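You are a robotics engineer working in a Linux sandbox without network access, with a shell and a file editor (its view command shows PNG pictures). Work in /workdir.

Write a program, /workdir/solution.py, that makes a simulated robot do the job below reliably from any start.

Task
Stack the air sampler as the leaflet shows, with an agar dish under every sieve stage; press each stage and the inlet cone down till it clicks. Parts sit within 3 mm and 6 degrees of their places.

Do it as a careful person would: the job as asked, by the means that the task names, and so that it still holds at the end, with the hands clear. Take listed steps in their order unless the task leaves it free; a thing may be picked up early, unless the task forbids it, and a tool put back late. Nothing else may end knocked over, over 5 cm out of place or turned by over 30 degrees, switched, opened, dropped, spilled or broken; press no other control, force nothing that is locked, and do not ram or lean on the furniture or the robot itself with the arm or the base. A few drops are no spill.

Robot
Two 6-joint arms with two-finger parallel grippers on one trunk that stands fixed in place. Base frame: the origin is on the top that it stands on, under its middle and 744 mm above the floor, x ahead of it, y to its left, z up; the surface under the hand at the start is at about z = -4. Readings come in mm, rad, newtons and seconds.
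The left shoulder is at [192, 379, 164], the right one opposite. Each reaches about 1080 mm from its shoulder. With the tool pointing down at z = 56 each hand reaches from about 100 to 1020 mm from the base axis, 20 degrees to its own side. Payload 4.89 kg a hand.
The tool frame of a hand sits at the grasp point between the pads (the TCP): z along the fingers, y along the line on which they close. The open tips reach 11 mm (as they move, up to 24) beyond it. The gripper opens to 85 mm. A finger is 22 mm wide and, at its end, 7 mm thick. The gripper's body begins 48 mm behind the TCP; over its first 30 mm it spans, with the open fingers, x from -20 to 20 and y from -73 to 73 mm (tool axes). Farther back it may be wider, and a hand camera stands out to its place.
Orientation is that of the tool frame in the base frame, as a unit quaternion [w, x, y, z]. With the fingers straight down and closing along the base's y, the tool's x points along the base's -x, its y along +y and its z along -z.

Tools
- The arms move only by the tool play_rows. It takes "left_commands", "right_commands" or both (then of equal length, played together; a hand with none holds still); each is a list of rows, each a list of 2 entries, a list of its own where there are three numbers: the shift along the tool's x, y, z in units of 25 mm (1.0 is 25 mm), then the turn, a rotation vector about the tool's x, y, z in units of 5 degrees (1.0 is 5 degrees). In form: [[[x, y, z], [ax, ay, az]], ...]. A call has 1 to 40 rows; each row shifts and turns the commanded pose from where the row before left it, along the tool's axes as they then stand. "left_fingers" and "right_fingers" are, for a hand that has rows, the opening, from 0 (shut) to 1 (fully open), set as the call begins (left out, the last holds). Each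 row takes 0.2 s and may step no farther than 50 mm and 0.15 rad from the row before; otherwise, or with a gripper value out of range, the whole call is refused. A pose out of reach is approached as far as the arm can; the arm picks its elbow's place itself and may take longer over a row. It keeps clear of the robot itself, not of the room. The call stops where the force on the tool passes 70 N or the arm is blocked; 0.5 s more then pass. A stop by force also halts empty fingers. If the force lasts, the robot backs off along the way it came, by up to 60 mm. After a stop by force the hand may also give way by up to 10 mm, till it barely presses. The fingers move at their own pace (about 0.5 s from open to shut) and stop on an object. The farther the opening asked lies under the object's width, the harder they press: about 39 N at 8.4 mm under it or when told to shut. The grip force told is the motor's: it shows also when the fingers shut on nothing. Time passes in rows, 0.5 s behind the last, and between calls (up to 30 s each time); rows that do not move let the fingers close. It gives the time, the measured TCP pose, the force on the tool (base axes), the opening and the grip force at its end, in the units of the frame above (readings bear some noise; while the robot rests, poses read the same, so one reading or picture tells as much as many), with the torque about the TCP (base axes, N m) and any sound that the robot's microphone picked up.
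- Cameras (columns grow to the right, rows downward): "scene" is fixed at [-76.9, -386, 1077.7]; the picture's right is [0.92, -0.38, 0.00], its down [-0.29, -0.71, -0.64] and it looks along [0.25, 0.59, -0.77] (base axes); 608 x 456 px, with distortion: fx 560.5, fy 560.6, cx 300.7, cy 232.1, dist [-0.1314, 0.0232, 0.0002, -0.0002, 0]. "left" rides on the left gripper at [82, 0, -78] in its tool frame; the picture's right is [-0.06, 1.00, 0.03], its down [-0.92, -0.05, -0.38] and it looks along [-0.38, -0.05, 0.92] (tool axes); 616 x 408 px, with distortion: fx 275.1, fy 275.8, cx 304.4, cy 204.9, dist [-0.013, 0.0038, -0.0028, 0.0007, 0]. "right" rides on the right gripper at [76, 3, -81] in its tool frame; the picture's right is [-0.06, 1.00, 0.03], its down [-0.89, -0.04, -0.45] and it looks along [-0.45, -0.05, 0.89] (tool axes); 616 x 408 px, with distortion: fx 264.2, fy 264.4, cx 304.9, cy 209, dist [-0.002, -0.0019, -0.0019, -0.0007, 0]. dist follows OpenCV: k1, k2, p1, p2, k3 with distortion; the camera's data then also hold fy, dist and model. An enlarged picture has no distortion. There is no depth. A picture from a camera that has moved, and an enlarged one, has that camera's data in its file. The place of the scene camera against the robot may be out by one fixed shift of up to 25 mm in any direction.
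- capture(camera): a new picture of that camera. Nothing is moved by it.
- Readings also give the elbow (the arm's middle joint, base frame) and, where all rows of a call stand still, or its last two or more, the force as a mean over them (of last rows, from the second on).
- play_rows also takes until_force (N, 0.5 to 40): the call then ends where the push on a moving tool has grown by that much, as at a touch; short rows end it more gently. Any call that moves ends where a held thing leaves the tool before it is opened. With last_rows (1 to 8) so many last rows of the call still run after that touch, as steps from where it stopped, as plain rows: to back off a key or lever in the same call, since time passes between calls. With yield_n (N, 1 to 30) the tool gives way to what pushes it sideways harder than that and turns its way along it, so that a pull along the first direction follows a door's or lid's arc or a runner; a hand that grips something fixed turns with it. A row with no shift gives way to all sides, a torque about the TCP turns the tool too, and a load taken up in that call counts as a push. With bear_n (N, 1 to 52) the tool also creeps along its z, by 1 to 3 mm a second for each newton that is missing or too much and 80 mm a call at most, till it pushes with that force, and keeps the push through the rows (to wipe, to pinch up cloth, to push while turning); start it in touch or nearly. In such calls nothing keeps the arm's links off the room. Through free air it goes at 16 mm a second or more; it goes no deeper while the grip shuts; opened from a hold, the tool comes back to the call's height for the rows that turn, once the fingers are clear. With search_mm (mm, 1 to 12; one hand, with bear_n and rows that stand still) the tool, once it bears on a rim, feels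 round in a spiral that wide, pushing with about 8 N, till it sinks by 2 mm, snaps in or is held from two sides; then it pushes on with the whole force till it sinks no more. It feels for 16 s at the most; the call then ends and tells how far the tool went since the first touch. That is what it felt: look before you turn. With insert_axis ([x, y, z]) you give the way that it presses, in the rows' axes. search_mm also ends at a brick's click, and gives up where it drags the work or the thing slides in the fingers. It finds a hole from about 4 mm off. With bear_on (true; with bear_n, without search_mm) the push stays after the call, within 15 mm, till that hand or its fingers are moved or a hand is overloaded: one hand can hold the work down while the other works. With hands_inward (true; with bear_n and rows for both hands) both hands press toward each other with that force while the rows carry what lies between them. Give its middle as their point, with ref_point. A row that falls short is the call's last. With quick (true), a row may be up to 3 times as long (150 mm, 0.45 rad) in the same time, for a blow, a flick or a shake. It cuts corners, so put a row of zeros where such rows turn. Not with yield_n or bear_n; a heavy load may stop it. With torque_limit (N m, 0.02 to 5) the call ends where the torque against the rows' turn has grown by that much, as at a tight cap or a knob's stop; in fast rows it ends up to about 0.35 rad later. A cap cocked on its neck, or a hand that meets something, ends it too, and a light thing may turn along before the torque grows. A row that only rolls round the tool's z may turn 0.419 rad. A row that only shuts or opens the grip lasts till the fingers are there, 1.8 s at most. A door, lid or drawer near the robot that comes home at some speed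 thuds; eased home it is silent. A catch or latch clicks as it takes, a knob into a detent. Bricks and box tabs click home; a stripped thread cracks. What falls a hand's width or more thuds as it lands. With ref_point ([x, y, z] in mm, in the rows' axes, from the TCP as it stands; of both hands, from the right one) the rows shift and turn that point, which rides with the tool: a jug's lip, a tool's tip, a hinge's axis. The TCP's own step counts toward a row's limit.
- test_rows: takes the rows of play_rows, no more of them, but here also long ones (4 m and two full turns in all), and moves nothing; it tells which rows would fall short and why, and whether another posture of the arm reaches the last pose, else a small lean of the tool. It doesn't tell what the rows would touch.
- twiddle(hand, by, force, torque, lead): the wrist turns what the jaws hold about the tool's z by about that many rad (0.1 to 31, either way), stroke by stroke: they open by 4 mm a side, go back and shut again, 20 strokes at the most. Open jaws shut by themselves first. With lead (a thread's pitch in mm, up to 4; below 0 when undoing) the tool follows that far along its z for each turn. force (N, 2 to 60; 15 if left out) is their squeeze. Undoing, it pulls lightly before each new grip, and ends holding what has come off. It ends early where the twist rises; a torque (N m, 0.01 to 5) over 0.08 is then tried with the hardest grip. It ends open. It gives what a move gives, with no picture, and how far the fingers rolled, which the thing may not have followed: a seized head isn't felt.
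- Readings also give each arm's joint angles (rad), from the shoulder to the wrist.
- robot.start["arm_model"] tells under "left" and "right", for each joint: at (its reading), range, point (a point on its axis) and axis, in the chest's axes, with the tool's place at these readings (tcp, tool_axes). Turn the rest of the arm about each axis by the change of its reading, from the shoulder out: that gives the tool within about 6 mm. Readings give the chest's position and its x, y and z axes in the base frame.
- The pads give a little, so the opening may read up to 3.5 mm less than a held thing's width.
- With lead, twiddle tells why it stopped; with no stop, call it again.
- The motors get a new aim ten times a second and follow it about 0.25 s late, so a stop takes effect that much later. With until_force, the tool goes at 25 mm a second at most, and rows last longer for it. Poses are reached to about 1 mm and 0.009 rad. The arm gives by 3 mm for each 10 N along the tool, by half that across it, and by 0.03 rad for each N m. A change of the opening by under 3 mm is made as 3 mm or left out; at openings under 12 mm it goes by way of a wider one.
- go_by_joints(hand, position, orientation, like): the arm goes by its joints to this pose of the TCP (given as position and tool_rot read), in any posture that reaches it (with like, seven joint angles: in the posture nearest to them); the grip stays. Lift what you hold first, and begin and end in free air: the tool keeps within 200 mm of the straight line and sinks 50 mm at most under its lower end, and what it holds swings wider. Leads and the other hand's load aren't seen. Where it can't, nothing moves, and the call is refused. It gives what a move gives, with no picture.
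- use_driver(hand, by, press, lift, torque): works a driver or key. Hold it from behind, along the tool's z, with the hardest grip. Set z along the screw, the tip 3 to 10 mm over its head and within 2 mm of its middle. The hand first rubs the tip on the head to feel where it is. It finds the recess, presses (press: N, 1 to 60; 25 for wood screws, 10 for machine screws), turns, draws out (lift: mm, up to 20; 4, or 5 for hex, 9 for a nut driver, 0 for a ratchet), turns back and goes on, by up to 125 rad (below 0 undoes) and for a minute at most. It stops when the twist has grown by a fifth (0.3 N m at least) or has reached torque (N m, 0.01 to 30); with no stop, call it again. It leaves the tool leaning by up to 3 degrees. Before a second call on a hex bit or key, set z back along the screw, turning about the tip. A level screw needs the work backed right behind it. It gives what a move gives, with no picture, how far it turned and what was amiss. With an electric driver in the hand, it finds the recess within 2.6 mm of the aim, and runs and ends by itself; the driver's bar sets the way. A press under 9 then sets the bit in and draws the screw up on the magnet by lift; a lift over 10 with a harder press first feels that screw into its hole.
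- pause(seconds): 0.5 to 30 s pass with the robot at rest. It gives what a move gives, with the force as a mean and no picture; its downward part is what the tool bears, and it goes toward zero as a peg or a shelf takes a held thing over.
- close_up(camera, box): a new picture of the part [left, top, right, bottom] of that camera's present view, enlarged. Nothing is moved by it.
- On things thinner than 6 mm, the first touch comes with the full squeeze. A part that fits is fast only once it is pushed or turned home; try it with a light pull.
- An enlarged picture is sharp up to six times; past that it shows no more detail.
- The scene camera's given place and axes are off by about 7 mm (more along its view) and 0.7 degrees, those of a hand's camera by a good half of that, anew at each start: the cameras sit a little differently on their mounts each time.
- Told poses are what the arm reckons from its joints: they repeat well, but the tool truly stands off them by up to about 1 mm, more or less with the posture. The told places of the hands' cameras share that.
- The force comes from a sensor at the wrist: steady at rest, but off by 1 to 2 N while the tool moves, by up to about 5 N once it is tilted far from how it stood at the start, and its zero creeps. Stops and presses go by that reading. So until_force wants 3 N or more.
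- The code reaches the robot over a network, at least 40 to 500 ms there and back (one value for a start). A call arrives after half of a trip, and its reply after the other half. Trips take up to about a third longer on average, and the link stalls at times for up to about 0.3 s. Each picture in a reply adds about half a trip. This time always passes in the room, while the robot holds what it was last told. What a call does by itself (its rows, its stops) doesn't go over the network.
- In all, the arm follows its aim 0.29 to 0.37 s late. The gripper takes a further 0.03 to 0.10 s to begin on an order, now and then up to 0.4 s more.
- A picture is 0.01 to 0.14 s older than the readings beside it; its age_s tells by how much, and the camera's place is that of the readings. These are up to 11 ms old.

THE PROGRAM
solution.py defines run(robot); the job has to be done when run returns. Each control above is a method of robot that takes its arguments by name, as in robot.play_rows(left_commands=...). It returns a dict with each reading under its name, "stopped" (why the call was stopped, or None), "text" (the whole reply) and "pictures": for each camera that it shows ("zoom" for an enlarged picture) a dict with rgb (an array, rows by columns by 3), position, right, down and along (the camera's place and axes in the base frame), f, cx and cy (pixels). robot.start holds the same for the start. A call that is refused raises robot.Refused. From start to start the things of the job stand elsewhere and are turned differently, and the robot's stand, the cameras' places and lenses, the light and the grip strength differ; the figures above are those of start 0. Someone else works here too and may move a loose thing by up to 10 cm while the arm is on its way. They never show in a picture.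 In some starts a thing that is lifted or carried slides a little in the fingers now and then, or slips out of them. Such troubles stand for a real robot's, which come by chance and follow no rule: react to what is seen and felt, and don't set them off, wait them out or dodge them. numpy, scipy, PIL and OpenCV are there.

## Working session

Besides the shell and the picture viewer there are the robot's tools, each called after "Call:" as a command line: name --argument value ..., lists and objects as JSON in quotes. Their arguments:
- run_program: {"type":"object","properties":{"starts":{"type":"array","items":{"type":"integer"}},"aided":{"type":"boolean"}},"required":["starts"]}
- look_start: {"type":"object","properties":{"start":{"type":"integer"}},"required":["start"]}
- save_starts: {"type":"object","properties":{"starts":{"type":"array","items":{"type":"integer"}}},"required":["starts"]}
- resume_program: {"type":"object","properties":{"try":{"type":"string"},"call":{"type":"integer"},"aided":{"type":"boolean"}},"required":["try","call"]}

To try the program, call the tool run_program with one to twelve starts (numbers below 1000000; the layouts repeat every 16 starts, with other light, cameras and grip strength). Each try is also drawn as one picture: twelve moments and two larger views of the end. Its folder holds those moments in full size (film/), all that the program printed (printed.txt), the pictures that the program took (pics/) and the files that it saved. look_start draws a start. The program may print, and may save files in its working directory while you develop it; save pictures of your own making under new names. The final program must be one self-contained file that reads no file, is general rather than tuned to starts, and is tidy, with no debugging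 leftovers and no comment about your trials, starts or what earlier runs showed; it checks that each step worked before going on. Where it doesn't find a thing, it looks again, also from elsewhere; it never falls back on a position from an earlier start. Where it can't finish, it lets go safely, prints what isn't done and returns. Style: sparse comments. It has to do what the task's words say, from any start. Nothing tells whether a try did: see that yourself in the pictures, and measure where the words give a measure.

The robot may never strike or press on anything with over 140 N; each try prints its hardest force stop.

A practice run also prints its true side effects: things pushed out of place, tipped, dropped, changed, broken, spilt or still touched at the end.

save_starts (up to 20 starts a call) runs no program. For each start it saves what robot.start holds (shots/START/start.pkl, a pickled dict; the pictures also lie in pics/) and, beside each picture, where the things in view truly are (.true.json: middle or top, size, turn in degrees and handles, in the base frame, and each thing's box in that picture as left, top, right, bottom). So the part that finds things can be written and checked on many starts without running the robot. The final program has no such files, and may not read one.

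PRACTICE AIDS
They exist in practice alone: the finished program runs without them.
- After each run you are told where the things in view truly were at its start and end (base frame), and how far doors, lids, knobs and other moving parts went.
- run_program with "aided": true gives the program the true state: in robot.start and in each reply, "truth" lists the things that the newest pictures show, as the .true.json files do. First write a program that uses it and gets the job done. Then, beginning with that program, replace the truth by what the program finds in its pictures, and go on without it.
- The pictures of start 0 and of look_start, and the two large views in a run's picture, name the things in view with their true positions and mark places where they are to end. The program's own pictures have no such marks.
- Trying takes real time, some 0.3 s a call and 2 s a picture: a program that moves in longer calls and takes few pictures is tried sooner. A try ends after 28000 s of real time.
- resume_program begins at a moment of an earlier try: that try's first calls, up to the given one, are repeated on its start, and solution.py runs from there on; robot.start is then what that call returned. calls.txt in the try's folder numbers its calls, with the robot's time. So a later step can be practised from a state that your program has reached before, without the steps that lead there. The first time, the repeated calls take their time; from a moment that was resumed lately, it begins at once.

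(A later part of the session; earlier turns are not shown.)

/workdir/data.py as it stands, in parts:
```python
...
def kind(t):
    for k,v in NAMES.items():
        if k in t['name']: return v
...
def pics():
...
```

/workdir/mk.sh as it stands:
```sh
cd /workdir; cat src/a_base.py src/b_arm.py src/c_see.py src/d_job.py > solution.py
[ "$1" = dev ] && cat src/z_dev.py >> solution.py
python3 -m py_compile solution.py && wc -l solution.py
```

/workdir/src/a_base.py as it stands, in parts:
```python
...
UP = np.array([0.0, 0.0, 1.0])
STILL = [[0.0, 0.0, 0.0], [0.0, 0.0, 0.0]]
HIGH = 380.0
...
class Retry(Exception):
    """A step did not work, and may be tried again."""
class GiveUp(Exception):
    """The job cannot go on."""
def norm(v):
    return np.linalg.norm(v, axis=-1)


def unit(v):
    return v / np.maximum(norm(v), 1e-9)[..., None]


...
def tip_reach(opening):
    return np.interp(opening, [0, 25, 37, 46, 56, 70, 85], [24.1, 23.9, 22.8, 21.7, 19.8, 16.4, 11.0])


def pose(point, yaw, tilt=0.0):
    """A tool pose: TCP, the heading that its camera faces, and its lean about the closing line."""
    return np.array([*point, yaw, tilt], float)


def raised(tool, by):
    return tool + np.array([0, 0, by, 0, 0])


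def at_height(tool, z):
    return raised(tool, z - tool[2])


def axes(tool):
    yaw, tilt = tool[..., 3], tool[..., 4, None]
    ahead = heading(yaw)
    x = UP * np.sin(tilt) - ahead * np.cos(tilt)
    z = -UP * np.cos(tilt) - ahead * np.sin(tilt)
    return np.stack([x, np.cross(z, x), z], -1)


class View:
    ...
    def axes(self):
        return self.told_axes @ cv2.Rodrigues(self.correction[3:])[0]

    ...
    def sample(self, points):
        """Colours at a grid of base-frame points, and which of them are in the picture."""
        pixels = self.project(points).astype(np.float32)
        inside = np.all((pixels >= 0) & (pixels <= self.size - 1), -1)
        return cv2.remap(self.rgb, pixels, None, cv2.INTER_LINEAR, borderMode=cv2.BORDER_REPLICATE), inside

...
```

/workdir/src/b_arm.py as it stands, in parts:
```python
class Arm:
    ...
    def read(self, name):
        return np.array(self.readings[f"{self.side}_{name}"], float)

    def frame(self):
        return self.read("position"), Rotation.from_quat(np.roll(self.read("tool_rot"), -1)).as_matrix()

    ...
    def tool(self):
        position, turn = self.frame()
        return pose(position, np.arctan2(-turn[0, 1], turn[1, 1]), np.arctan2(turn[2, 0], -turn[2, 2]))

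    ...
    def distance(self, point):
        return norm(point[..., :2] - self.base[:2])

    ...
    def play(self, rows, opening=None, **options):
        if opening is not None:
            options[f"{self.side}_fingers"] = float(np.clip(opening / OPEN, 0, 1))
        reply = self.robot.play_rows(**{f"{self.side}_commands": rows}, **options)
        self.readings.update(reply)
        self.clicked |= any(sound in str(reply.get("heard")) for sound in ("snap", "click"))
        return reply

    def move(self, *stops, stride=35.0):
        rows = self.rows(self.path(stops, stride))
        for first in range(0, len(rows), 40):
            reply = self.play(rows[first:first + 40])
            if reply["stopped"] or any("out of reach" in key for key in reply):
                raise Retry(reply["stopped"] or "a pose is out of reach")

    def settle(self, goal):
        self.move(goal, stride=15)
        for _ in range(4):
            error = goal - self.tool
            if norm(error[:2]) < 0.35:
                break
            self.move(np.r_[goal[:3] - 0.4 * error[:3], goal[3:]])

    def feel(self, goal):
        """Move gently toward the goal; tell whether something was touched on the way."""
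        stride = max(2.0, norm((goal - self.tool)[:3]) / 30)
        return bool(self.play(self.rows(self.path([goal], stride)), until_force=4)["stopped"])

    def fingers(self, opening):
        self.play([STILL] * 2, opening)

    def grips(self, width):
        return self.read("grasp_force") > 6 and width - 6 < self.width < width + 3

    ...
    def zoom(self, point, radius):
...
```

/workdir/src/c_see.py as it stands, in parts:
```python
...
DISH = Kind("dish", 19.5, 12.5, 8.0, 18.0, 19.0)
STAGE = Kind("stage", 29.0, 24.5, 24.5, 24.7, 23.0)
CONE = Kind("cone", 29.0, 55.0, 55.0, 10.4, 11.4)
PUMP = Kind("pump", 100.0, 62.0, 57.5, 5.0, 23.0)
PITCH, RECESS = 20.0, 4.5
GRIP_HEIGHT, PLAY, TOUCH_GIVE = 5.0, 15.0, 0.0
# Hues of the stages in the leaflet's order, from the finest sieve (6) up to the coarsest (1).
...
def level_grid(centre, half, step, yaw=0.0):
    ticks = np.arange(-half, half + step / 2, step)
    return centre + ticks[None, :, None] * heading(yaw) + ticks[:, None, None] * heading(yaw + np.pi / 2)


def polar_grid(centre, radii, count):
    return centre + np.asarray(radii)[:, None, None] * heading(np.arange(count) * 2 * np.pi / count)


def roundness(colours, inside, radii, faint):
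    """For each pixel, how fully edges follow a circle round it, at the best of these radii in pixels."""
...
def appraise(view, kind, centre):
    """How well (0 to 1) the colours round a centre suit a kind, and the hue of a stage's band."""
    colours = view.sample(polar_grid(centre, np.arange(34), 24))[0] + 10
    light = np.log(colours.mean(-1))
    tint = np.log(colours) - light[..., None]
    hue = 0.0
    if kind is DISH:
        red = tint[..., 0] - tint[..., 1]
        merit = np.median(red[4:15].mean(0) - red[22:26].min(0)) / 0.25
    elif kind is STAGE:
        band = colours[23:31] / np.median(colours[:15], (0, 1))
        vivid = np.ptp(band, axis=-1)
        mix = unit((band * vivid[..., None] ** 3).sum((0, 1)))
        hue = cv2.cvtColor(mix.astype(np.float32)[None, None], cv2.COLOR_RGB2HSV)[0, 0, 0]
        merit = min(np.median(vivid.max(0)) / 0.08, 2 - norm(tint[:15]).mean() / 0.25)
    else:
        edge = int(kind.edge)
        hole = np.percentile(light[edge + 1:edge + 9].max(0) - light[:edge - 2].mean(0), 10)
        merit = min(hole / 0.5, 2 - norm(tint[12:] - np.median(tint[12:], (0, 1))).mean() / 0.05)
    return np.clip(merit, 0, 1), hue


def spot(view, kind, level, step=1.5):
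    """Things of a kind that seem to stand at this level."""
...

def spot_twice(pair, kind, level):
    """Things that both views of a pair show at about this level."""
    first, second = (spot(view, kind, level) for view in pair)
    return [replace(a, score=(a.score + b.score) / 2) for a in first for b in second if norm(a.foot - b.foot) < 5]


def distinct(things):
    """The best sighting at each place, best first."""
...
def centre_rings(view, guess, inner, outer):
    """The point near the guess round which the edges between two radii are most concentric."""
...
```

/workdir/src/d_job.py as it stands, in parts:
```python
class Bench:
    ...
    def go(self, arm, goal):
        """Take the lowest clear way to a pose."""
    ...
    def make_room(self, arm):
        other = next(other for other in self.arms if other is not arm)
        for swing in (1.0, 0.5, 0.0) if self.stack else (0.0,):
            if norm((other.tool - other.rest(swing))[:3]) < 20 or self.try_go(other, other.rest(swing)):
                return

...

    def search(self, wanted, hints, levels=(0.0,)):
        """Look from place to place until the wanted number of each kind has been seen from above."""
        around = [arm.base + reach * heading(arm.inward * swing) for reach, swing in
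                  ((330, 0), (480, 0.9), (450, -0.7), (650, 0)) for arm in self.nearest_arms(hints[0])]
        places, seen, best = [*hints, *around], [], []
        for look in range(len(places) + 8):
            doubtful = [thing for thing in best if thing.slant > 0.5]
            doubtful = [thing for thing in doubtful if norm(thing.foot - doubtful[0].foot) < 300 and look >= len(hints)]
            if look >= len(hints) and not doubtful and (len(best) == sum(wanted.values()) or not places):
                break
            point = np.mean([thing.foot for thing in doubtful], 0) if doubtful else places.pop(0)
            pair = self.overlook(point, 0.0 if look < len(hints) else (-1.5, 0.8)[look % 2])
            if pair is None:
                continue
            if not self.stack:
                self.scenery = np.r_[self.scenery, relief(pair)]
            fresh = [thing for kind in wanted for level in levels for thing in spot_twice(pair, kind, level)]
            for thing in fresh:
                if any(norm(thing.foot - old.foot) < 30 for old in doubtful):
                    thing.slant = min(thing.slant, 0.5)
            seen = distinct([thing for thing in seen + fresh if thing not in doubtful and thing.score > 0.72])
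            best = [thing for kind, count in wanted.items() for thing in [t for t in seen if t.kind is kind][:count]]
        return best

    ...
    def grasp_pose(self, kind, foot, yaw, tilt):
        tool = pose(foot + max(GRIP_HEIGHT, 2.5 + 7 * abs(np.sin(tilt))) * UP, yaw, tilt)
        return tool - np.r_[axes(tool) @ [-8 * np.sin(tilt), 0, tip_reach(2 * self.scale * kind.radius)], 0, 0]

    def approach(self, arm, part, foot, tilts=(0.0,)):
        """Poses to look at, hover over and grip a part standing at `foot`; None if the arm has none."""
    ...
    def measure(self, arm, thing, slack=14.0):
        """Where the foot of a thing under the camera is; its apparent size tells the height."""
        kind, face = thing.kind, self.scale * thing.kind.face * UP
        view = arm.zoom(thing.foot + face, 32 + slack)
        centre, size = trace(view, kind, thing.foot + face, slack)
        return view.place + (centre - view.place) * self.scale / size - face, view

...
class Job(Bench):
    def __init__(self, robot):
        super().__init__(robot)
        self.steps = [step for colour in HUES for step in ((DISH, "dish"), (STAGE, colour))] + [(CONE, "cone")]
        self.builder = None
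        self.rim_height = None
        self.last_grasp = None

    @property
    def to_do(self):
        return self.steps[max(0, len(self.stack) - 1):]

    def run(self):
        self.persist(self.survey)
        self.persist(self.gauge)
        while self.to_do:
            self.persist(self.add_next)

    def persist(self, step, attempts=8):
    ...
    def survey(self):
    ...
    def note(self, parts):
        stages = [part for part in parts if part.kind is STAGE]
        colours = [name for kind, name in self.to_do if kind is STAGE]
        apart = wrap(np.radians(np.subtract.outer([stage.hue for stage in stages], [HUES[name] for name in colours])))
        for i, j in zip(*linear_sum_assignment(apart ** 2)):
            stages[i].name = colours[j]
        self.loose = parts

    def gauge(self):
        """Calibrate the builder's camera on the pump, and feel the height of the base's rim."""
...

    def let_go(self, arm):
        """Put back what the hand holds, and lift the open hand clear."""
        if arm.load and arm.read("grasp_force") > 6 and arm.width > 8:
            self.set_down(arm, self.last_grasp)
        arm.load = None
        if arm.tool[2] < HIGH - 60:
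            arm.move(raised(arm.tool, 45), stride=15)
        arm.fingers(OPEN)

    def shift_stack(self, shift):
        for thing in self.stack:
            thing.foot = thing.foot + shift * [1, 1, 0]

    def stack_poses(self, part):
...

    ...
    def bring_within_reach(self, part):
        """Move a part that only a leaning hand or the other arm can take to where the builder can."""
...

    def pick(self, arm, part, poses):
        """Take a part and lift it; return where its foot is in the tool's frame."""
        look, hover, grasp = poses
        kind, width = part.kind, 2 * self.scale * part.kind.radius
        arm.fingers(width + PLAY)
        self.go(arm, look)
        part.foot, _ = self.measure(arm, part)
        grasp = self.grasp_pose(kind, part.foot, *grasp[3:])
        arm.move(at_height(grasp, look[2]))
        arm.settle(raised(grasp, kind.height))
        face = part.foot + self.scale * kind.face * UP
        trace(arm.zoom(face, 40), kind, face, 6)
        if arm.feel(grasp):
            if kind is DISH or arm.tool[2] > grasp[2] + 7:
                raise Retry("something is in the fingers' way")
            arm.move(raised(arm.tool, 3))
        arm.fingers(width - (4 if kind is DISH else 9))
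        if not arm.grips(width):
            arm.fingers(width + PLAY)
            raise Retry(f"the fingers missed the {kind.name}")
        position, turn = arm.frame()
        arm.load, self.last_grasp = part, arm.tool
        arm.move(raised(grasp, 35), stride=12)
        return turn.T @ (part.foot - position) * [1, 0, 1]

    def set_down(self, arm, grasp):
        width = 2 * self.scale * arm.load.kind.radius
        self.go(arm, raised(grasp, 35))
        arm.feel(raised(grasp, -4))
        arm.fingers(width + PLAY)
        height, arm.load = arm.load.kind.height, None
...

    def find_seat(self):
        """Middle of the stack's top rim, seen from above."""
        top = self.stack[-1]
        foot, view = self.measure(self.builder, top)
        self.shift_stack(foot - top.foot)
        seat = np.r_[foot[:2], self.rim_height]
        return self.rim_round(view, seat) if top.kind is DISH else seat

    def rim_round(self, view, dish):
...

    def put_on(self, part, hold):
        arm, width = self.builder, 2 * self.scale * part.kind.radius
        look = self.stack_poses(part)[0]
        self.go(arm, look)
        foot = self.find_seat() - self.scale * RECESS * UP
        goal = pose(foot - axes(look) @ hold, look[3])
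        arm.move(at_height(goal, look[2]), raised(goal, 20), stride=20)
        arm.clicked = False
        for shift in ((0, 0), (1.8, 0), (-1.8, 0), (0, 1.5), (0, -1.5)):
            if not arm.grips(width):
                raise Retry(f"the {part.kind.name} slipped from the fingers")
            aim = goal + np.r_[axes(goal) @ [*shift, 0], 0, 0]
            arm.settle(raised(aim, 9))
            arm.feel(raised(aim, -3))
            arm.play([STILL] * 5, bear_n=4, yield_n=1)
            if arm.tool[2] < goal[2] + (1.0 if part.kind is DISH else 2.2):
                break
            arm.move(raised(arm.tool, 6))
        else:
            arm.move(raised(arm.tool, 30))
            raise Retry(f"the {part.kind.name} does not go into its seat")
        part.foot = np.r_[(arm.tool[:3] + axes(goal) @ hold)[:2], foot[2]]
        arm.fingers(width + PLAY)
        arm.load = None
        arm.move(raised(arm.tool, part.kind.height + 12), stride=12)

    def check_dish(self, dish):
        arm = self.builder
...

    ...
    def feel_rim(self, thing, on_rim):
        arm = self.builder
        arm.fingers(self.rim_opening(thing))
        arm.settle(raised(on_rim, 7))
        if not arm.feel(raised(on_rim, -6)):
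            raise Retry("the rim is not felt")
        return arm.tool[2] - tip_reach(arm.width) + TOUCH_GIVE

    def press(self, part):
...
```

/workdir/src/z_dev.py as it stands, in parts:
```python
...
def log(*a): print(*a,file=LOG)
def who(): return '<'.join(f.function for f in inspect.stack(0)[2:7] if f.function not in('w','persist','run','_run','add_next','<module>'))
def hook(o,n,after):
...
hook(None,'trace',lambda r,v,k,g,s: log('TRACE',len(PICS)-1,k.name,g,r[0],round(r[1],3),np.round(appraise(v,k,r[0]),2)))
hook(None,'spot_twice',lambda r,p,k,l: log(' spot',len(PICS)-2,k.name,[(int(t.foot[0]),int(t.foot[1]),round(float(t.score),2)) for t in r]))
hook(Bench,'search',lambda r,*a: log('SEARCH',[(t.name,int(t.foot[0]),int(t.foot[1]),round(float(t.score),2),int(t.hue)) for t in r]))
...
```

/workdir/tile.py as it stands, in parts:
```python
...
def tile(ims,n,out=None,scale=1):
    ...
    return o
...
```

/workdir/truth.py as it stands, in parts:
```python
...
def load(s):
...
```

```bash
cd /workdir; grep -v -E "move<(go|try_go|survey)|^ spot" runs/013_start7/dev.txt | cut -c1-210 | head -75; tail -1 runs/013_start7/dev.txt; grep -n -B6 "left the tool" runs/013_start7/dev.txt | cut -c1-200 | head -12;  grep -n -B6 "dish is not where" runs/013_start7/dev.txt | cut -c1-200 | head -8
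```

```text
SEARCH [('pump', 410, 419, 0.97, 0), ('dish', 384, 21, 0.98, 0), ('dish', 394, 127, 0.98, 0), ('dish', 303, 63, 0.98, 0), ('dish', 225, 60, 0.97, 0), ('dish', 311, 158, 0.97, 0), ('dish', 223, 127, 0.96, 0), ('
TRACE 12 pump [410.29 419.59  57.5 ] [411.35 417.81  57.5 ] 0.903 [1. 0.]
TRACE 13 pump [410.29 419.59  57.5 ] [411.47 422.01  57.5 ] 0.9 [1. 0.]
TRACE 14 pump [410.29 419.59  57.5 ] [406.62 413.45  57.5 ] 0.894 [1. 0.]
TRACE 15 pump [410.29 419.59  57.5 ] [407.21 417.27  57.5 ] 0.883 [1. 0.]
TRACE 16 pump [410.29 419.59  57.5 ] [410.89 418.89  57.5 ] 0.883 [1. 0.]
TRACE 17 pump [410.29 419.59  57.5 ] [413.95 416.74  57.5 ] 0.882 [1. 0.]
TRACE 18 pump [410.29 419.59  57.5 ] [413.64 412.79  57.5 ] 0.892 [1. 0.]
CAL left 0.9379 [-2.64  0.74 -0.54  0.66 -0.73 -0.27] [410.36 415.04  -5.52]
APPR left  [410.36 415.04  80.46   0.26   0.  ]
  74 l fingers<feel_rim<gauge 2  [410.8  415.2  100.5    0.27   0.  ] F [-0.1 -0.1 -0.4] w 35.9 0.1  
  75 l move<settle<feel_rim 2  [410.7  414.8   82.9    0.26   0.  ] F [0.2 0.1 0. ] w 35.9 0.1  
  76 l move<settle<feel_rim 1  [410.6  414.8   83.     0.26   0.  ] F [0.  0.3 0.2] w 35.9 0.0  
  78 l feel<feel_rim<gauge 7 {'until_force': 4} [410.   414.6   76.2    0.26  -0.01] F [0.7 0.2 1. ] w 35.9 0.2 stopped in row 6 (left hand): touch; the c 
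RIM pump 53.3 over 0.67
  78 l move<gauge 1  [410.6  415.2  105.5    0.26  -0.  ] F [-0.1 -0.2 -0.7] w 35.9 0.0  
APPR left dish [225.26  60.06  27.84   5.5    0.  ]
  80 l fingers<pick 2  [410.6  415.1  105.4    0.26  -0.  ] F [-0.2  0.1 -0.6] w 52.1 0.0  
TRACE 19 dish [225.26  60.06   7.5 ] [227.23  52.89   7.5 ] 0.935 [1. 0.]
MEAS dish [227.24  52.87  -0.43]
  85 l move<pick 3  [227.7   52.5   65.6   -0.79  -0.  ] F [ 0.  -0.5 -0.3] w 52.1 0.1  
  86 l move<settle<pick 2  [227.2   53.1   40.5   -0.79  -0.  ] F [ 0.1 -0.2  0.3] w 52.1 0.1  
TRACE 20 dish [227.24  52.87   7.07] [225.88  53.69   7.07] 0.933 [1. 0.]
  89 l feel<pick 7 {'until_force': 4} [227.6   53.2   26.5   -0.79   0.  ] F [-0.2 -0.7  0.3] w 52.1 0.2  
  90 l fingers<pick 2  [227.7   53.2   26.5   -0.79   0.  ] F [-0.1  0.  -0.1] w 35.9 17.5  
  92 l move<pick 3  [226.9   53.5   63.2   -0.79  -0.  ] F [ 0.  -0.2 -0.7] w 35.9 17.9  
HOLD [ 0.08 -0.   26.93]
APPR left dish [410.36 415.04  81.14   0.26   0.  ]
TRACE 21 pump [410.36 415.04  49.08] [410.44 415.11  49.08] 0.943 [1. 0.]
MEAS pump [410.43 415.11  -4.02]
  98 l move<put_on 8  [410.4  414.7   96.1    0.26  -0.  ] F [ 0.  -0.3 -0.3] w 35.9 17.6  
  99 l move<settle<put_on 1  [410.8  414.8   84.6    0.26  -0.  ] F [-0.5 -0.7  0.1] w 35.9 17.6  
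  100 l move<settle<put_on 1  [410.1  415.5   84.5    0.26   0.  ] F [ 0.1 -0.1 -0.1] w 35.9 17.9  
  101 l move<settle<put_on 1  [410.9  414.7   85.5    0.26   0.01] F [-0.3 -0.1 -0.5] w 35.9 18.0  
  102 l move<settle<put_on 1  [410.6  415.7   84.7    0.26  -0.  ] F [-0.2  0.  -0.7] w 35.9 18.1  
  103 l move<settle<put_on 1  [410.7  415.7   84.5    0.26  -0.  ] F [-0.4 -0.3 -0.6] w 35.9 18.2  
  105 l feel<put_on 6 {'until_force': 4} [410.6  415.1   77.9    0.26  -0.  ] F [ 0.1 -0.2  0.3] w 35.9 18.3 stopped in row 6 (left hand): touch; the c 
  106 l put_on 5 {'bear_n': 4, 'yield_n': 1} [410.4  414.6   77.9    0.26  -0.  ] F [0.6 0.1 3. ] w 35.9 17.3  
  107 l move<put_on 1  [410.   414.7   82.4    0.25   0.  ] F [-0.2 -0.1 -0.5] w 35.9 17.9  
  108 l move<settle<put_on 1  [408.5  414.2   84.5    0.26  -0.  ] F [ 0.1  0.  -0.9] w 35.9 17.5  
  109 l move<settle<put_on 1  [408.8  414.8   85.3    0.27   0.01] F [ 0.3 -0.1 -0.3] w 35.9 17.9  
  111 l feel<put_on 7 {'until_force': 4} [409.4  414.8   77.8    0.26   0.  ] F [ 0.5 -0.7  0.5] w 35.9 18.2 stopped in row 6 (left hand): touch; the c 
  113 l put_on 5 {'bear_n': 4, 'yield_n': 1} [409.4  414.5   77.7    0.26   0.  ] F [ 2.9 -1.3  3.2] w 35.9 18.2  
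  114 l move<put_on 1  [408.6  415.3   82.5    0.26  -0.  ] F [-0.2 -0.3 -0.4] w 35.9 17.9  
  115 l move<settle<put_on 1  [412.3  414.9   84.6    0.26  -0.  ] F [ 0.  -0.7 -0.4] w 35.9 17.9  
  116 l move<settle<put_on 1  [412.4  415.    84.6    0.26  -0.  ] F [-0.3 -0.4 -0.4] w 35.9 17.7  
  116 l move<settle<put_on 1  [413.2  415.9   85.5    0.26  -0.  ] F [-0.5 -0.6 -0.6] w 35.9 18.3  
  118 l move<settle<put_on 1  [411.5  415.8   85.6    0.26  -0.  ] F [ 0.1 -0.5 -0.4] w 35.9 17.7  
  118 l move<settle<put_on 1  [411.7  415.8   84.3    0.25  -0.  ] F [ 0.3 -0.7 -0.5] w 35.9 18.1  
  120 l feel<put_on 6 {'until_force': 4} [412.3  415.    80.4    0.26   0.  ] F [-0.2 -0.6  0.2] w 35.9 17.8 stopped in row 4 (left hand): touch; the c 
  122 l put_on 5 {'bear_n': 4, 'yield_n': 1} [411.7  415.4   79.7    0.26  -0.  ] F [-0.7 -1.8  1.3] w 35.9 17.3  
  122 l move<put_on 1  [411.5  415.3   84.6    0.26  -0.  ] F [-0.1 -0.2 -0.7] w 35.9 17.4  
  123 l move<settle<put_on 1  [409.8  416.7   85.4    0.26  -0.  ] F [ 0.1 -0.3 -0.6] w 35.9 17.3  
  125 l feel<put_on 7 {'until_force': 4} [410.3  416.4   80.3    0.26   0.  ] F [-0.1 -0.4 -0.3] w 35.9 17.7 stopped in row 5 (left hand): touch; the c 
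  127 l put_on 5 {'bear_n': 4, 'yield_n': 1} [409.7  415.1   78.5    0.26  -0.  ] F [-0.1 -0.2 -0.2] w 35.9 17.4  
  128 l move<put_on 1  [409.2  415.8   84.6    0.26  -0.  ] F [ 0.2 -0.4 -0.6] w 35.9 17.7  
  129 l move<settle<put_on 1  [411.8  413.7   84.6    0.26  -0.  ] F [-0.2 -0.1 -1.1] w 35.9 17.0  
  130 l move<settle<put_on 1  [410.7  413.6   85.4    0.26  -0.  ] F [-0.2 -0.2 -1. ] w 35.9 17.6  
  131 l feel<put_on 7 {'until_force': 4} [410.8  414.1   79.8    0.26  -0.  ] F [-0.1  0.6 -0.4] w 35.9 17.1 stopped in row 5 (left hand): touch; the c 
  133 l put_on 5 {'bear_n': 4, 'yield_n': 1} [410.8  414.5   78.7    0.26   0.  ] F [-0.1 -0.5  2.1] w 35.9 17.5  
  134 l move<put_on 1  [409.8  413.4   83.7    0.26  -0.  ] F [ 0.2 -0.3 -0.7] w 35.9 17.2  
  135 l move<put_on 1  [409.8  414.1  113.6    0.26   0.  ] F [-0.1 -0.9 -0.7] w 35.9 17.3  
  143 l feel<set_down<let_go<recover 20 {'until_force': 4} [228.6   52.9   31.    -0.78   0.  ] F [-0.1 -0.7 -0.1] w 35.6 16.9 stopped in row 18 (left hand): touch; the  
  144 l fingers<set_down<let_go<recover 2  [228.6   52.9   31.    -0.78   0.  ] F [ 0.1 -0.7  0.2] w 52.1 0.1  
  145 l move<set_down<let_go<recover 3  [228.2   53.3   68.2   -0.78   0.  ] F [ 0.1 -0.7 -0.3] w 52.1 0.1  
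  147 l move<let_go<recover 4  [227.7   53.6  113.3   -0.78   0.  ] F [ 0.1 -0.5 -0.6] w 52.1 0.0  
  148 l fingers<let_go<recover 2  [227.7   53.6  113.2   -0.78   0.  ] F [-0.1 -0.4 -0.8] w 85.3 0.0  
  150 r fingers<let_go<recover 2  [ 258.9 -730.   379.6   -1.    -0. ] F [1.5 0.2 0.3] w 85.3 0.0  
SEARCH [('pump', 410, 414, 0.94, 0)]
SEARCH [('dish', 303, 56, 0.98, 0), ('dish', 396, 121, 0.98, 0), ('dish', 228, 53, 0.98, 0), ('dish', 385, 14, 0.98, 0), ('dish', 223, 121, 0.97, 0), ('dish', 307, 151, 0.87, 0), ('stage', 380, 645, 0.99, 267),
APPR left dish [228.31  53.64  27.84   5.5    0.  ]
  186 l fingers<pick 2  [379.2  727.5  380.1    0.03   0.16] F [-0.2 -0.7 -0.1] w 52.1 0.0  
TRACE 32 dish [228.31  53.64   7.5 ] [228.69  52.81   7.5 ] 0.936 [1. 0.]
MEAS dish [228.69  52.81  -0.28]
  194 l move<pick 3  [228.4   53.7   65.8   -0.79  -0.  ] F [ 0.1 -0.5 -0.7] w 52.1 0.1  
REAL 1361.618480205536
218-  289 l move<put_on 1  [410.4  415.8   85.7    0.26   0.  ] F [-0.2 -0.2 -0.8] w 35.6 18.1  
219-  290 l move<settle<put_on 1  [409.7  413.1   85.4    0.26  -0.  ] F [ 0.1 -0.6 -0.2] w 35.6 17.9  
220-  291 l move<settle<put_on 1  [410.9  413.7   86.2    0.27  -0.  ] F [-0.5 -0.4 -0.6] w 35.6 18.0  
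221-  292 l feel<put_on 7 {'until_force': 4} [410.8  414.    80.6    0.26   0.  ] F [-0.4  0.1  0.2] w 35.6 18.3 stopped in row 6 (left hand): touch; the c 
222-  294 l put_on 5 {'bear_n': 4, 'yield_n': 1} [411.   414.2   78.3    0.26   0.  ] F [-1.5 -0.1  4.8] w 35.6 17.9  
223-  295 l move<put_on 1  [410.8  414.1   82.7    0.26   0.01] F [-0.3 -0.1 -0.1] w 35.6 17.9  
224:  296 l move<put_on 1  [410.6  413.4  112.7    0.26   0.01] F [-0.5 -0.4 -0.3] w 31.3 0.1 stopped in row 1 (left hand): the held thing left the tool; the commanded pose is now the  
140-  193 l move<go<pick 27  [291.7   -4.4   63.7   -0.78  -0.  ] F [ 0.2 -0.4 -0.2] w 52.1 0.0  
141-TRACE 32 dish [228.31  53.64   7.5 ] [228.69  52.81   7.5 ] 0.936 [1. 0.]
142-MEAS dish [228.69  52.81  -0.28]
143-  194 l move<pick 3  [228.4   53.7   65.8   -0.79  -0.  ] F [ 0.1 -0.5 -0.7] w 52.1 0.1  
144-  195 l move<settle<pick 2  [229.5   52.7   39.6   -0.79   0.  ] F [-0.1 -0.3  0. ] w 52.1 0.0  
145-  196 l move<settle<pick 1  [228.5   52.7   40.4   -0.78   0.  ] F [ 0.4 -0.5 -0.4] w 52.1 0.1  
146:!! trace the dish is not where it was
147:!! pick the dish is not where it was
```

```bash
cd /workdir; grep -E "feel<(set_down|pick)|left the tool|HOLD|MEAS dish|put_on 5" runs/013_start7/dev.txt | sed -E "s/\{[^}]*\}//; s/stopped in row//" | cut -c1-130 | sed -n '9,48p'; cat > vp.py <<'E'
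import pickle,sys,cv2
from tile import tile
L=pickle.load(open(f'runs/{sys.argv[1]}/pics.pkl','rb'))
ii=[]
for a in sys.argv[4:]:
    ii+=[int(a)] if a.lstrip('-').isdigit() else [i for i,l in enumerate(L) if l[0].startswith(a)]
ims=[]
for i in ii:
    im=L[i][1]['rgb'][:,:,::-1].copy();cv2.putText(im,f'{i} {L[i][0][:22]}',(2,24),0,.9,(0,255,255),2);ims.append(im)
tile(ims,int(sys.argv[2]),'v/a.png',float(sys.argv[3]))
E
python3 vp.py 013_start7 6 .45 pick 21 -13
```

```text
  143 l feel<set_down<let_go<recover 20  [228.6   52.9   31.    -0.78   0.  ] F [-0.1 -0.7 -0.1] w 35.6 16.9  18 (left hand): touc
MEAS dish [228.69  52.81  -0.28]
MEAS dish [207.57  31.17  -0.43]
  253 l feel<pick 7  [207.7   31.    27.4   -0.79   0.  ] F [-0.6 -0.2  0.3] w 52.1 0.1  
HOLD [ 0.1  -0.   28.03]
  268 l put_on 5  [410.5  414.9   78.3    0.26  -0.  ] F [-0.7 -0.8  3.3] w 35.6 18.2  
  274 l put_on 5  [409.3  414.6   81.1    0.26   0.  ] F [0.7 0.3 2.3] w 35.6 18.2  
  279 l put_on 5  [411.4  414.9   80.6    0.26  -0.  ] F [-1.6 -0.1  2.5] w 35.6 17.7  
  288 l put_on 5  [410.5  416.    79.5    0.26   0.  ] F [-0.5 -0.8  0.2] w 35.6 17.5  
  294 l put_on 5  [411.   414.2   78.3    0.26   0.  ] F [-1.5 -0.1  4.8] w 35.6 17.9  
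  296 l move<put_on 1  [410.6  413.4  112.7    0.26   0.01] F [-0.5 -0.4 -0.3] w 31.3 0.1  1 (left hand): the held thing left the 
MEAS dish [309.45 150.03  -0.13]
  511 l feel<pick 7  [309.5  149.8   27.6   -0.53  -0.  ] F [ 0.2 -0.1  0.2] w 52.1 0.1  
HOLD [ 0.36  0.   27.93]
  525 l feel<set_down<let_go<recover 20  [310.4  148.6   27.7   -0.53   0.  ] F [ 0.3 -0.3  0.7] w 35.9 17.0  20 (left hand): touc
MEAS dish [310.01 148.99  -0.13]
  743 l feel<pick 7  [310.2  149.7   27.2   -0.53   0.  ] F [ 0.1  0.8 -0.3] w 51.3 0.1  
HOLD [-0.25 -0.   27.34]
  757 l feel<set_down<let_go<recover 20  [310.4  149.4   27.4   -0.53   0.  ] F [-0.2  1.  -0.3] w 35.9 17.8  20 (left hand): touc
MEAS dish [310.36 149.24  -0.44]
  977 l feel<pick 7  [310.5  149.3   27.5   -0.52  -0.  ] F [-0.1  0.6 -0.4] w 51.3 0.1  
HOLD [ 0.19 -0.   27.93]
  990 l feel<set_down<let_go<recover 20  [311.1  148.9   27.5   -0.52   0.  ] F [0.1 1.  0.1] w 35.9 17.5  20 (left hand): touch; 
MEAS dish [310.22 149.05  -0.44]
  1209 l feel<pick 7  [310.   148.9   27.8   -0.53   0.  ] F [0.1 0.4 0.5] w 51.3 0.1  
HOLD [-0.12  0.   28.34]
  1223 l feel<set_down<let_go<recover 20  [309.3  148.1   27.6   -0.54  -0.  ] F [-0.2 -0.5  0.3] w 35.9 17.3  20 (left hand): tou
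MEAS dish [309.24 147.72  -0.29]
  1442 l feel<pick 7  [309.2  147.3   27.3   -0.53  -0.01] F [-0.3 -0.1 -0.3] w 52.1 0.1  
HOLD [ 0.28  0.   27.79]
  1456 l feel<set_down<let_go<withdraw 21  [309.7  146.6   27.4   -0.53  -0.01] F [-0.5  0.1  0.2] w 35.9 17.6  21 (left hand): to
```

View /workdir/v/a.png

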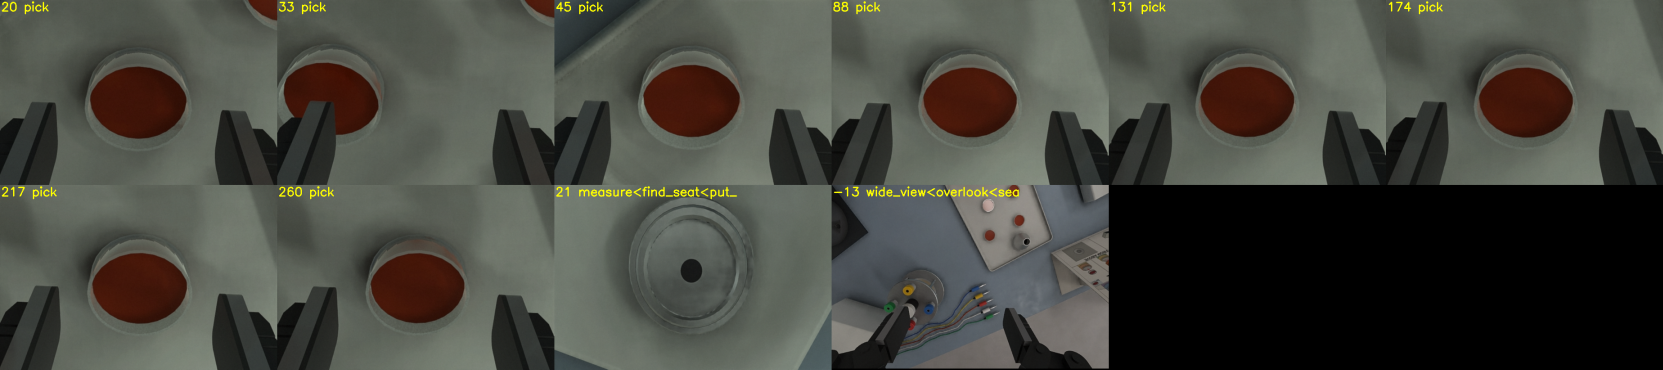

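```bash
cd /workdir; cat > ed.py <<'E'
import re
def sub(f,a,b):
    p=f'/workdir/src/{f}.py';s=open(p).read();assert s.count(a)==1,(s.count(a),a);open(p,'w').write(s.replace(a,b))
def fn(f,name,new):
    p=f'/workdir/src/{f}.py';s=open(p).read()
    m=re.search(rf'^( *)def {name}\(.*\n(?:\1 +.*\n|\n(?=\1 +\S))*',s,re.M);assert m,name
    open(p,'w').write(s[:m.start()]+new.lstrip('\n')+s[m.end()+(0 if new else 1):])
E
python3 - <<'E'
from ed import *
fn('b_arm','settle','''
    def settle(self, goal):
        self.move(goal, stride=15)
        error = goal - self.tool
        if norm(error[:2]) > 0.8:
            self.move(np.r_[goal[:3] - 0.4 * error[:3], goal[3:]])
''')
fn('c_see','trace','''
def roundest(view, kind, guess, slack, step=0.5):
    """Rough centre of the kind's edge circle near the guess."""
    grid = level_grid(guess, 1.2 * kind.edge + slack, step)
    colours, inside = view.sample(grid)
    radii = np.arange(0.86, 1.12, 0.02) * kind.edge / step
    rounds = roundness(cv2.GaussianBlur(colours, (0, 0), 0.7), inside, radii, 3.0) * (norm(grid - guess) < slack)
    if rounds.max() < 0.5:
        raise Retry(f"the {kind.name} is not where it was")
    return grid[np.unravel_index(rounds.argmax(), rounds.shape)]


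def trace(view, kind, guess, slack):
    """Exact centre and relative size of the edge circle of a thing that is seen from above."""
    centre = centre_rings(view, roundest(view, kind, guess, slack), 0.7 * kind.edge, 1.25 * kind.edge)
    if appraise(view, kind, centre)[0] < 0.2:
        raise Retry(f"something else is where the {kind.name} was")
    sizes = np.arange(0.8, 1.15, 0.001)
    profile = view.sample(polar_grid(centre, sizes * kind.edge, 120))[0].mean(1)
    if kind is DISH:
        signal = profile[:, 1] - profile[:, 0]
    elif kind is STAGE:
        signal = norm(np.cross(profile, unit(profile[0])))
    else:
        signal = profile.sum(1)
    return centre, sizes[ndimage.gaussian_filter1d(signal, 12, order=1).argmax()]
''')
fn('c_see','spot_twice','''
def spot_twice(pair, kind, level):
    """Things that both views of a pair show at about this level."""
    first, second = (spot(view, kind, level) for view in pair)
    return [replace(a, score=(a.score + b.score) / 2 - 0.01 * parallax)
            for a in first for b in second if (parallax := norm(a.foot - b.foot)) < 5]
''')
sub('c_see',"GRIP_HEIGHT, PLAY, TOUCH_GIVE = 5.0, 15.0, 0.0","GRIP_HEIGHT, PLAY = 5.0, 15.0")
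sub('c_see',"57.5, 5.0, 23.0","57.5, 4.95, 23.0");sub('c_see',"int(kind.edge)","round(kind.edge)")
sub('d_job'," + TOUCH_GIVE","")
fn('d_job','run','''
    def run(self):
        self.persist(self.prepare, 3)
        while self.to_do:
            self.persist(self.add_next, 10)
''')
fn('d_job','persist','''
    def persist(self, step, attempts):
        for _ in range(attempts):
            try:
                for arm in self.arms:
                    self.let_go(arm)
                return step()
            except Retry as trouble:
                print(f"Trouble: {trouble}.")
                self.unsure = True
        raise GiveUp("a step keeps failing")

    def prepare(self):
        self.loose, self.stack, self.unsure = [], [], False
        self.survey()
        self.gauge()
''')
sub('d_job',"        self.last_grasp = None\n","        self.last_grasp = None\n        self.unsure = False\n")
fn('d_job','recover','''
    def find_parts(self, kind):
        """Find the loose parts of a kind anew: on the table, on the pump or on the stack."""
        count = sum(each is kind for each, _ in self.to_do)
        known = [part.foot for part in self.loose if part.kind is kind] or [self.stack[0].foot]
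        levels = (0.0, self.scale * PUMP.face, self.rim_height)
        found = self.search({kind: count}, [np.median(known, 0)], levels, [self.stack[0].foot])
        self.note([part for part in self.loose if part.kind is not kind] + found)
        self.unsure = False

    def find_stack(self):
        top = self.stack[-1]
        found = self.search({top.kind: 1}, [top.foot], [top.foot[2]])
        if not found:
            if top.kind is DISH:
                self.stack.pop()
            raise Retry("the top of the stack is not to be seen")
        self.shift_stack(found[0].foot - top.foot)
''')
sub('d_job',"def search(self, wanted, hints, levels=(0.0,)):","def search(self, wanted, hints, levels=(0.0,), likely=()):")
sub('d_job',"[*hints, *around]","[*hints, *likely, *around]")
fn('d_job','let_go','''
    def let_go(self, arm):
        """Put back what the hand still holds, and lift the hand clear."""
        if arm.load and arm.read("grasp_force") > 6 and arm.width > 8:
            self.set_down(arm, self.last_grasp)
        arm.load = None
        if self.unsure and arm.tool[2] < HIGH - 60:
            arm.move(raised(arm.tool, 45), stride=15)
''')
fn('d_job','add_next','''
    def on_stack(self, part):
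        return norm((part.foot - self.stack[-1].foot)[:2]) < 35

    def add_next(self):
        arm, (kind, name) = self.builder, self.to_do[0]
        if self.unsure:
            self.find_parts(kind)
        choice = sorted((part for part in self.loose if part.name == name),
                        key=lambda part: (not self.on_stack(part), abs(arm.distance(part.foot) - 400)))
        if not choice:
            raise Retry(f"no {name} is to be seen")
        self.make_room(arm)
        for part in choice:
            poses = self.approach(arm, part, part.foot)
            if poses:
                break
        else:
            part = choice[0]
            poses = self.bring_within_reach(part)
        self.put_on(part, self.pick(arm, part, poses))
        if kind is DISH:
            self.check_dish(part)
        else:
            self.press(part)
        self.loose.remove(part)
        self.stack.append(part)
''')
fn('d_job','pick','''
    def pick(self, arm, part, poses):
        """Take a part and lift it; return where its foot is in the tool's frame."""
        look, hover, grasp = poses
        kind, width, (yaw, tilt) = part.kind, 2 * self.scale * part.kind.radius, grasp[3:]
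        arm.fingers(width + PLAY)
        self.go(arm, look)
        part.foot, _ = self.measure(arm, part)
        grasp = self.grasp_pose(kind, part.foot, yaw, tilt)
        arm.move(at_height(grasp, look[2]), raised(grasp, kind.height), stride=20)
        face = part.foot + self.scale * kind.face * UP
        roundest(arm.zoom(face, 40), kind, face, 6)
        lowest = grasp if tilt else at_height(grasp, part.foot[2] + tip_reach(arm.width) - 4)
        if arm.feel(lowest):
            tips = arm.tool[2] - tip_reach(arm.width) - part.foot[2]
            if tilt or tips > 0.55 * min(kind.height, STAGE.height):
                raise Retry("something is in the fingers' way")
            if tips < 3:
                part.foot[2] += tips
                grasp[2] += tips
            arm.move(at_height(grasp, max(grasp[2], arm.tool[2] + 4)))
        arm.fingers(width - (5 if kind is DISH else 9))
        if not arm.grips(width):
            arm.fingers(width + PLAY)
            raise Retry(f"the fingers missed the {kind.name}")
        position, turn = arm.frame()
        arm.load, self.last_grasp = part, arm.tool
        arm.move(raised(grasp, 35), stride=12)
        return turn.T @ (part.foot - position) * [1, 0, 1]
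''')
fn('d_job','find_seat','''
    def find_seat(self, part):
        """Go to the stack, and see where the foot of the next part belongs."""
        top = self.stack[-1]
        self.go(self.builder, self.stack_poses(part)[0])
        try:
            foot, view = self.measure(self.builder, top)
        except Retry:
            self.find_stack()
            self.go(self.builder, self.stack_poses(part)[0])
            foot, view = self.measure(self.builder, top)
        self.shift_stack(foot - top.foot)
        middle = self.rim_round(view, foot) if top.kind is DISH else foot
        return np.r_[middle[:2], self.rim_height - self.scale * RECESS]
''')
fn('d_job','put_on','''
    def put_on(self, part, hold):
        """Lower the held part into its seat; it is in when it has sunk to the seat's depth."""
        arm, width = self.builder, 2 * self.scale * part.kind.radius
        foot = self.find_seat(part)
        goal = pose(foot, arm.tool[3])
        goal[:3] -= axes(goal) @ hold
        highest = goal[2] + (1.2 if part.kind is DISH else 2.4)
        arm.move(at_height(goal, arm.tool[2]), stride=20)
        arm.clicked = False
        for shift in ((0, 0), (1.8, 0), (-1.8, 0), (0, 1.5), (0, -1.5)):
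            aim = goal + np.r_[axes(goal) @ [*shift, 0], 0, 0]
            arm.settle(raised(aim, 12))
            touched = arm.feel(raised(aim, -4))
            if not arm.grips(width):
                raise Retry(f"the {part.kind.name} slipped from the fingers")
            if touched and arm.tool[2] > highest:
                arm.play([STILL] * 7, bear_n=4, yield_n=1)
            if touched and arm.tool[2] < highest:
                part.foot = np.r_[(arm.tool[:3] + axes(goal) @ hold)[:2], foot[2]]
                arm.fingers(width + PLAY)
                arm.load = None
                return arm.move(raised(arm.tool, part.kind.height + 12), stride=12)
            arm.move(raised(arm.tool, 8 if touched else 20))
        arm.move(raised(arm.tool, 30), stride=12)
        raise Retry(f"the {part.kind.name} does not go into its seat")
''')
E
cat >> src/z_dev.py <<'E'
def held(r,j,p): j.builder.zoom(j.builder.tool[:3]-15*UP,40)
hook(Job,'find_seat',held)
E
sh mk.sh dev
```

```text
951 solution.py
```

Call:
run_program --starts '[7,2]'

```text
start 7: the program ran to its end; ended at 1828 s after 1608 calls; force stops 0; side effects: none; picture: runs/014_start7/film.png
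truly, at the start (base frame, mm): small agar dish middle [225.0, 121.0, 3.0], turned 158.0 degrees; small agar dish middle [228.0, 53.0, 3.0], turned -146.0 degrees; small agar dish middle [310.0, 150.0, 3.0], turned -18.0 degrees; small agar dish middle [304.0, 56.0, 3.0], turned -83.0 degrees; small agar dish middle [397.0, 122.0, 3.0], turned -174.0 degrees; small agar dish middle [387.0, 15.0, 3.0], turned -97.0 degrees; purple sieve stage middle [380.0, 645.0, 9.0], turned 86.0 degrees; blue sieve stage middle [332.0, 754.0, 9.0], turned -154.0 degrees; green sieve stage middle [283.0, 635.0, 9.0], turned 102.0 degrees; yellow sieve stage middle [471.0, 647.0, 9.0], turned 72.0 degrees; orange sieve stage middle [615.0, 644.0, 5.0], turned 54.0 degrees; red sieve stage middle [441.0, 734.0, 9.0], turned 53.0 degrees; inlet cone middle [461.0, 97.0, 24.0], turned -35.0 degrees; air sampler pump middle [411.0, 415.0, 23.0], turned -94.0 degrees; agar tray middle [341.0, 86.0, 0.0], turned -94.0 degrees; blue plug middle [525.0, -116.0, 1.0], turned 174.0 degrees
truly, at the end (base frame, mm): small agar dish middle [229.0, 132.0, 3.0], turned 158.0 degrees; small agar dish middle [536.0, -163.0, 0.0], turned 89.0 degrees; small agar dish middle [314.0, 166.0, 3.0], turned -17.0 degrees; small agar dish middle [309.0, 72.0, 3.0], turned -81.0 degrees; small agar dish middle [402.0, 139.0, 3.0], turned -174.0 degrees; small agar dish middle [358.0, 58.0, 3.0], turned -67.0 degrees; purple sieve stage middle [414.0, 66.0, 16.0], turned 49.0 degrees; blue sieve stage middle [332.0, 754.0, 9.0], turned -154.0 degrees; green sieve stage middle [283.0, 635.0, 9.0], turned 102.0 degrees; yellow sieve stage middle [471.0, 647.0, 9.0], turned 72.0 degrees; orange sieve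 stage middle [615.0, 644.0, 5.0], turned 54.0 degrees; red sieve stage middle [441.0, 734.0, 9.0], turned 53.0 degrees; inlet cone middle [448.0, 109.0, 24.0], turned -30.0 degrees; sampler leaflet middle [679.0, 358.0, 119.0], turned -97.0 degrees
Trouble: stopped in row 3 (left hand): the held thing left the tool; the commanded pose is now the measured one.
Trouble: the stage does not go into its seat.
Trouble: stopped in row 1 (left hand): the held thing left the tool; the commanded pose is now the measured one.
Trouble: the stage slipped from the fingers.
Trouble: no purple is to be seen.
Trouble: no purple is to be seen.
Trouble: no purple is to be seen.
Trouble: no purple is to be seen.
Trouble: no purple is to be seen.
Trouble: no purple is to be seen.
Stopped, as a step keeps failing. Not stacked: purple, dish, blue, dish, green, dish, yellow, dish, orange, dish, red, cone.

start 2: the program ran to its end; ended at 2339 s after 1936 calls; force stops 0; side effects: none; picture: runs/014_start2/film.png
truly, at the start (base frame, mm): small agar dish middle [212.0, 87.0, 8.0], turned -93.0 degrees; small agar dish middle [222.0, -12.0, 8.0], turned -11.0 degrees; small agar dish middle [294.0, 120.0, 8.0], turned -179.0 degrees; small agar dish middle [285.0, 29.0, 8.0], turned 57.0 degrees; small agar dish middle [383.0, 86.0, 8.0], turned 146.0 degrees; small agar dish middle [343.0, -11.0, 8.0], turned 82.0 degrees; purple sieve stage middle [308.0, 658.0, 14.0], turned -89.0 degrees; blue sieve stage middle [503.0, 627.0, 14.0], turned 122.0 degrees; green sieve stage middle [402.0, 641.0, 14.0], turned 147.0 degrees; yellow sieve stage middle [483.0, 545.0, 14.0], turned -164.0 degrees; orange sieve stage middle [376.0, 575.0, 14.0], turned 178.0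 degrees; red sieve stage middle [252.0, 593.0, 14.0], turned -133.0 degrees; inlet cone middle [439.0, 62.0, 28.0], turned -100.0 degrees; sampler leaflet middle [619.0, 199.0, 121.0], turned -84.0 degrees; agar tray middle [318.0, 51.0, 5.0], turned -89.0 degrees; blue plug middle [521.0, -185.0, 6.0], turned 176.0 degrees
truly, at the end (base frame, mm): small agar dish middle [212.0, 87.0, 8.0], turned -93.0 degrees; small agar dish middle [222.0, -12.0, 8.0], turned -11.0 degrees; small agar dish middle [285.0, 29.0, 8.0], turned 57.0 degrees; small agar dish middle [383.0, 86.0, 8.0], turned 146.0 degrees; small agar dish middle [343.0, -11.0, 8.0], turned 82.0 degrees; purple sieve stage middle [395.0, 330.0, 64.0], turned -136.0 degrees; blue sieve stage middle [514.0, 638.0, 14.0], turned 121.0 degrees; green sieve stage middle [417.0, 659.0, 14.0], turned 147.0 degrees; yellow sieve stage middle [494.0, 556.0, 14.0], turned -165.0 degrees; orange sieve stage middle [386.0, 586.0, 14.0], turned 177.0 degrees; red sieve stage middle [262.0, 605.0, 14.0], turned -134.0 degrees; inlet cone middle [439.0, 62.0, 28.0], turned -100.0 degrees; air sampler pump middle [395.0, 330.0, 27.0], turned -104.0 degrees; sampler leaflet middle [619.0, 199.0, 121.0], turned -84.0 degrees; fermenter controller middle [507.0, -570.0, 66.0], turned 94.0 degrees; blue plug middle [482.0, -784.0, 6.0], turned 176.0 degrees
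Trouble: stopped in row 1 (left hand): the held thing left the tool; the commanded pose is now the measured one.
Trouble: the stage does not go into its seat.
Trouble: the stage does not go into its seat.
Trouble: the stage does not go into its seat.
Trouble: the stage is not where it was.
Trouble: the stage does not go into its seat.
Trouble: the stage does not go into its seat.
Trouble: the stage does not go into its seat.
Trouble: the stage does not go into its seat.
Trouble: the stage does not go into its seat.
Stopped, as a step keeps failing. Not stacked: purple, dish, blue, dish, green, dish, yellow, dish, orange, dish, red, cone.
```

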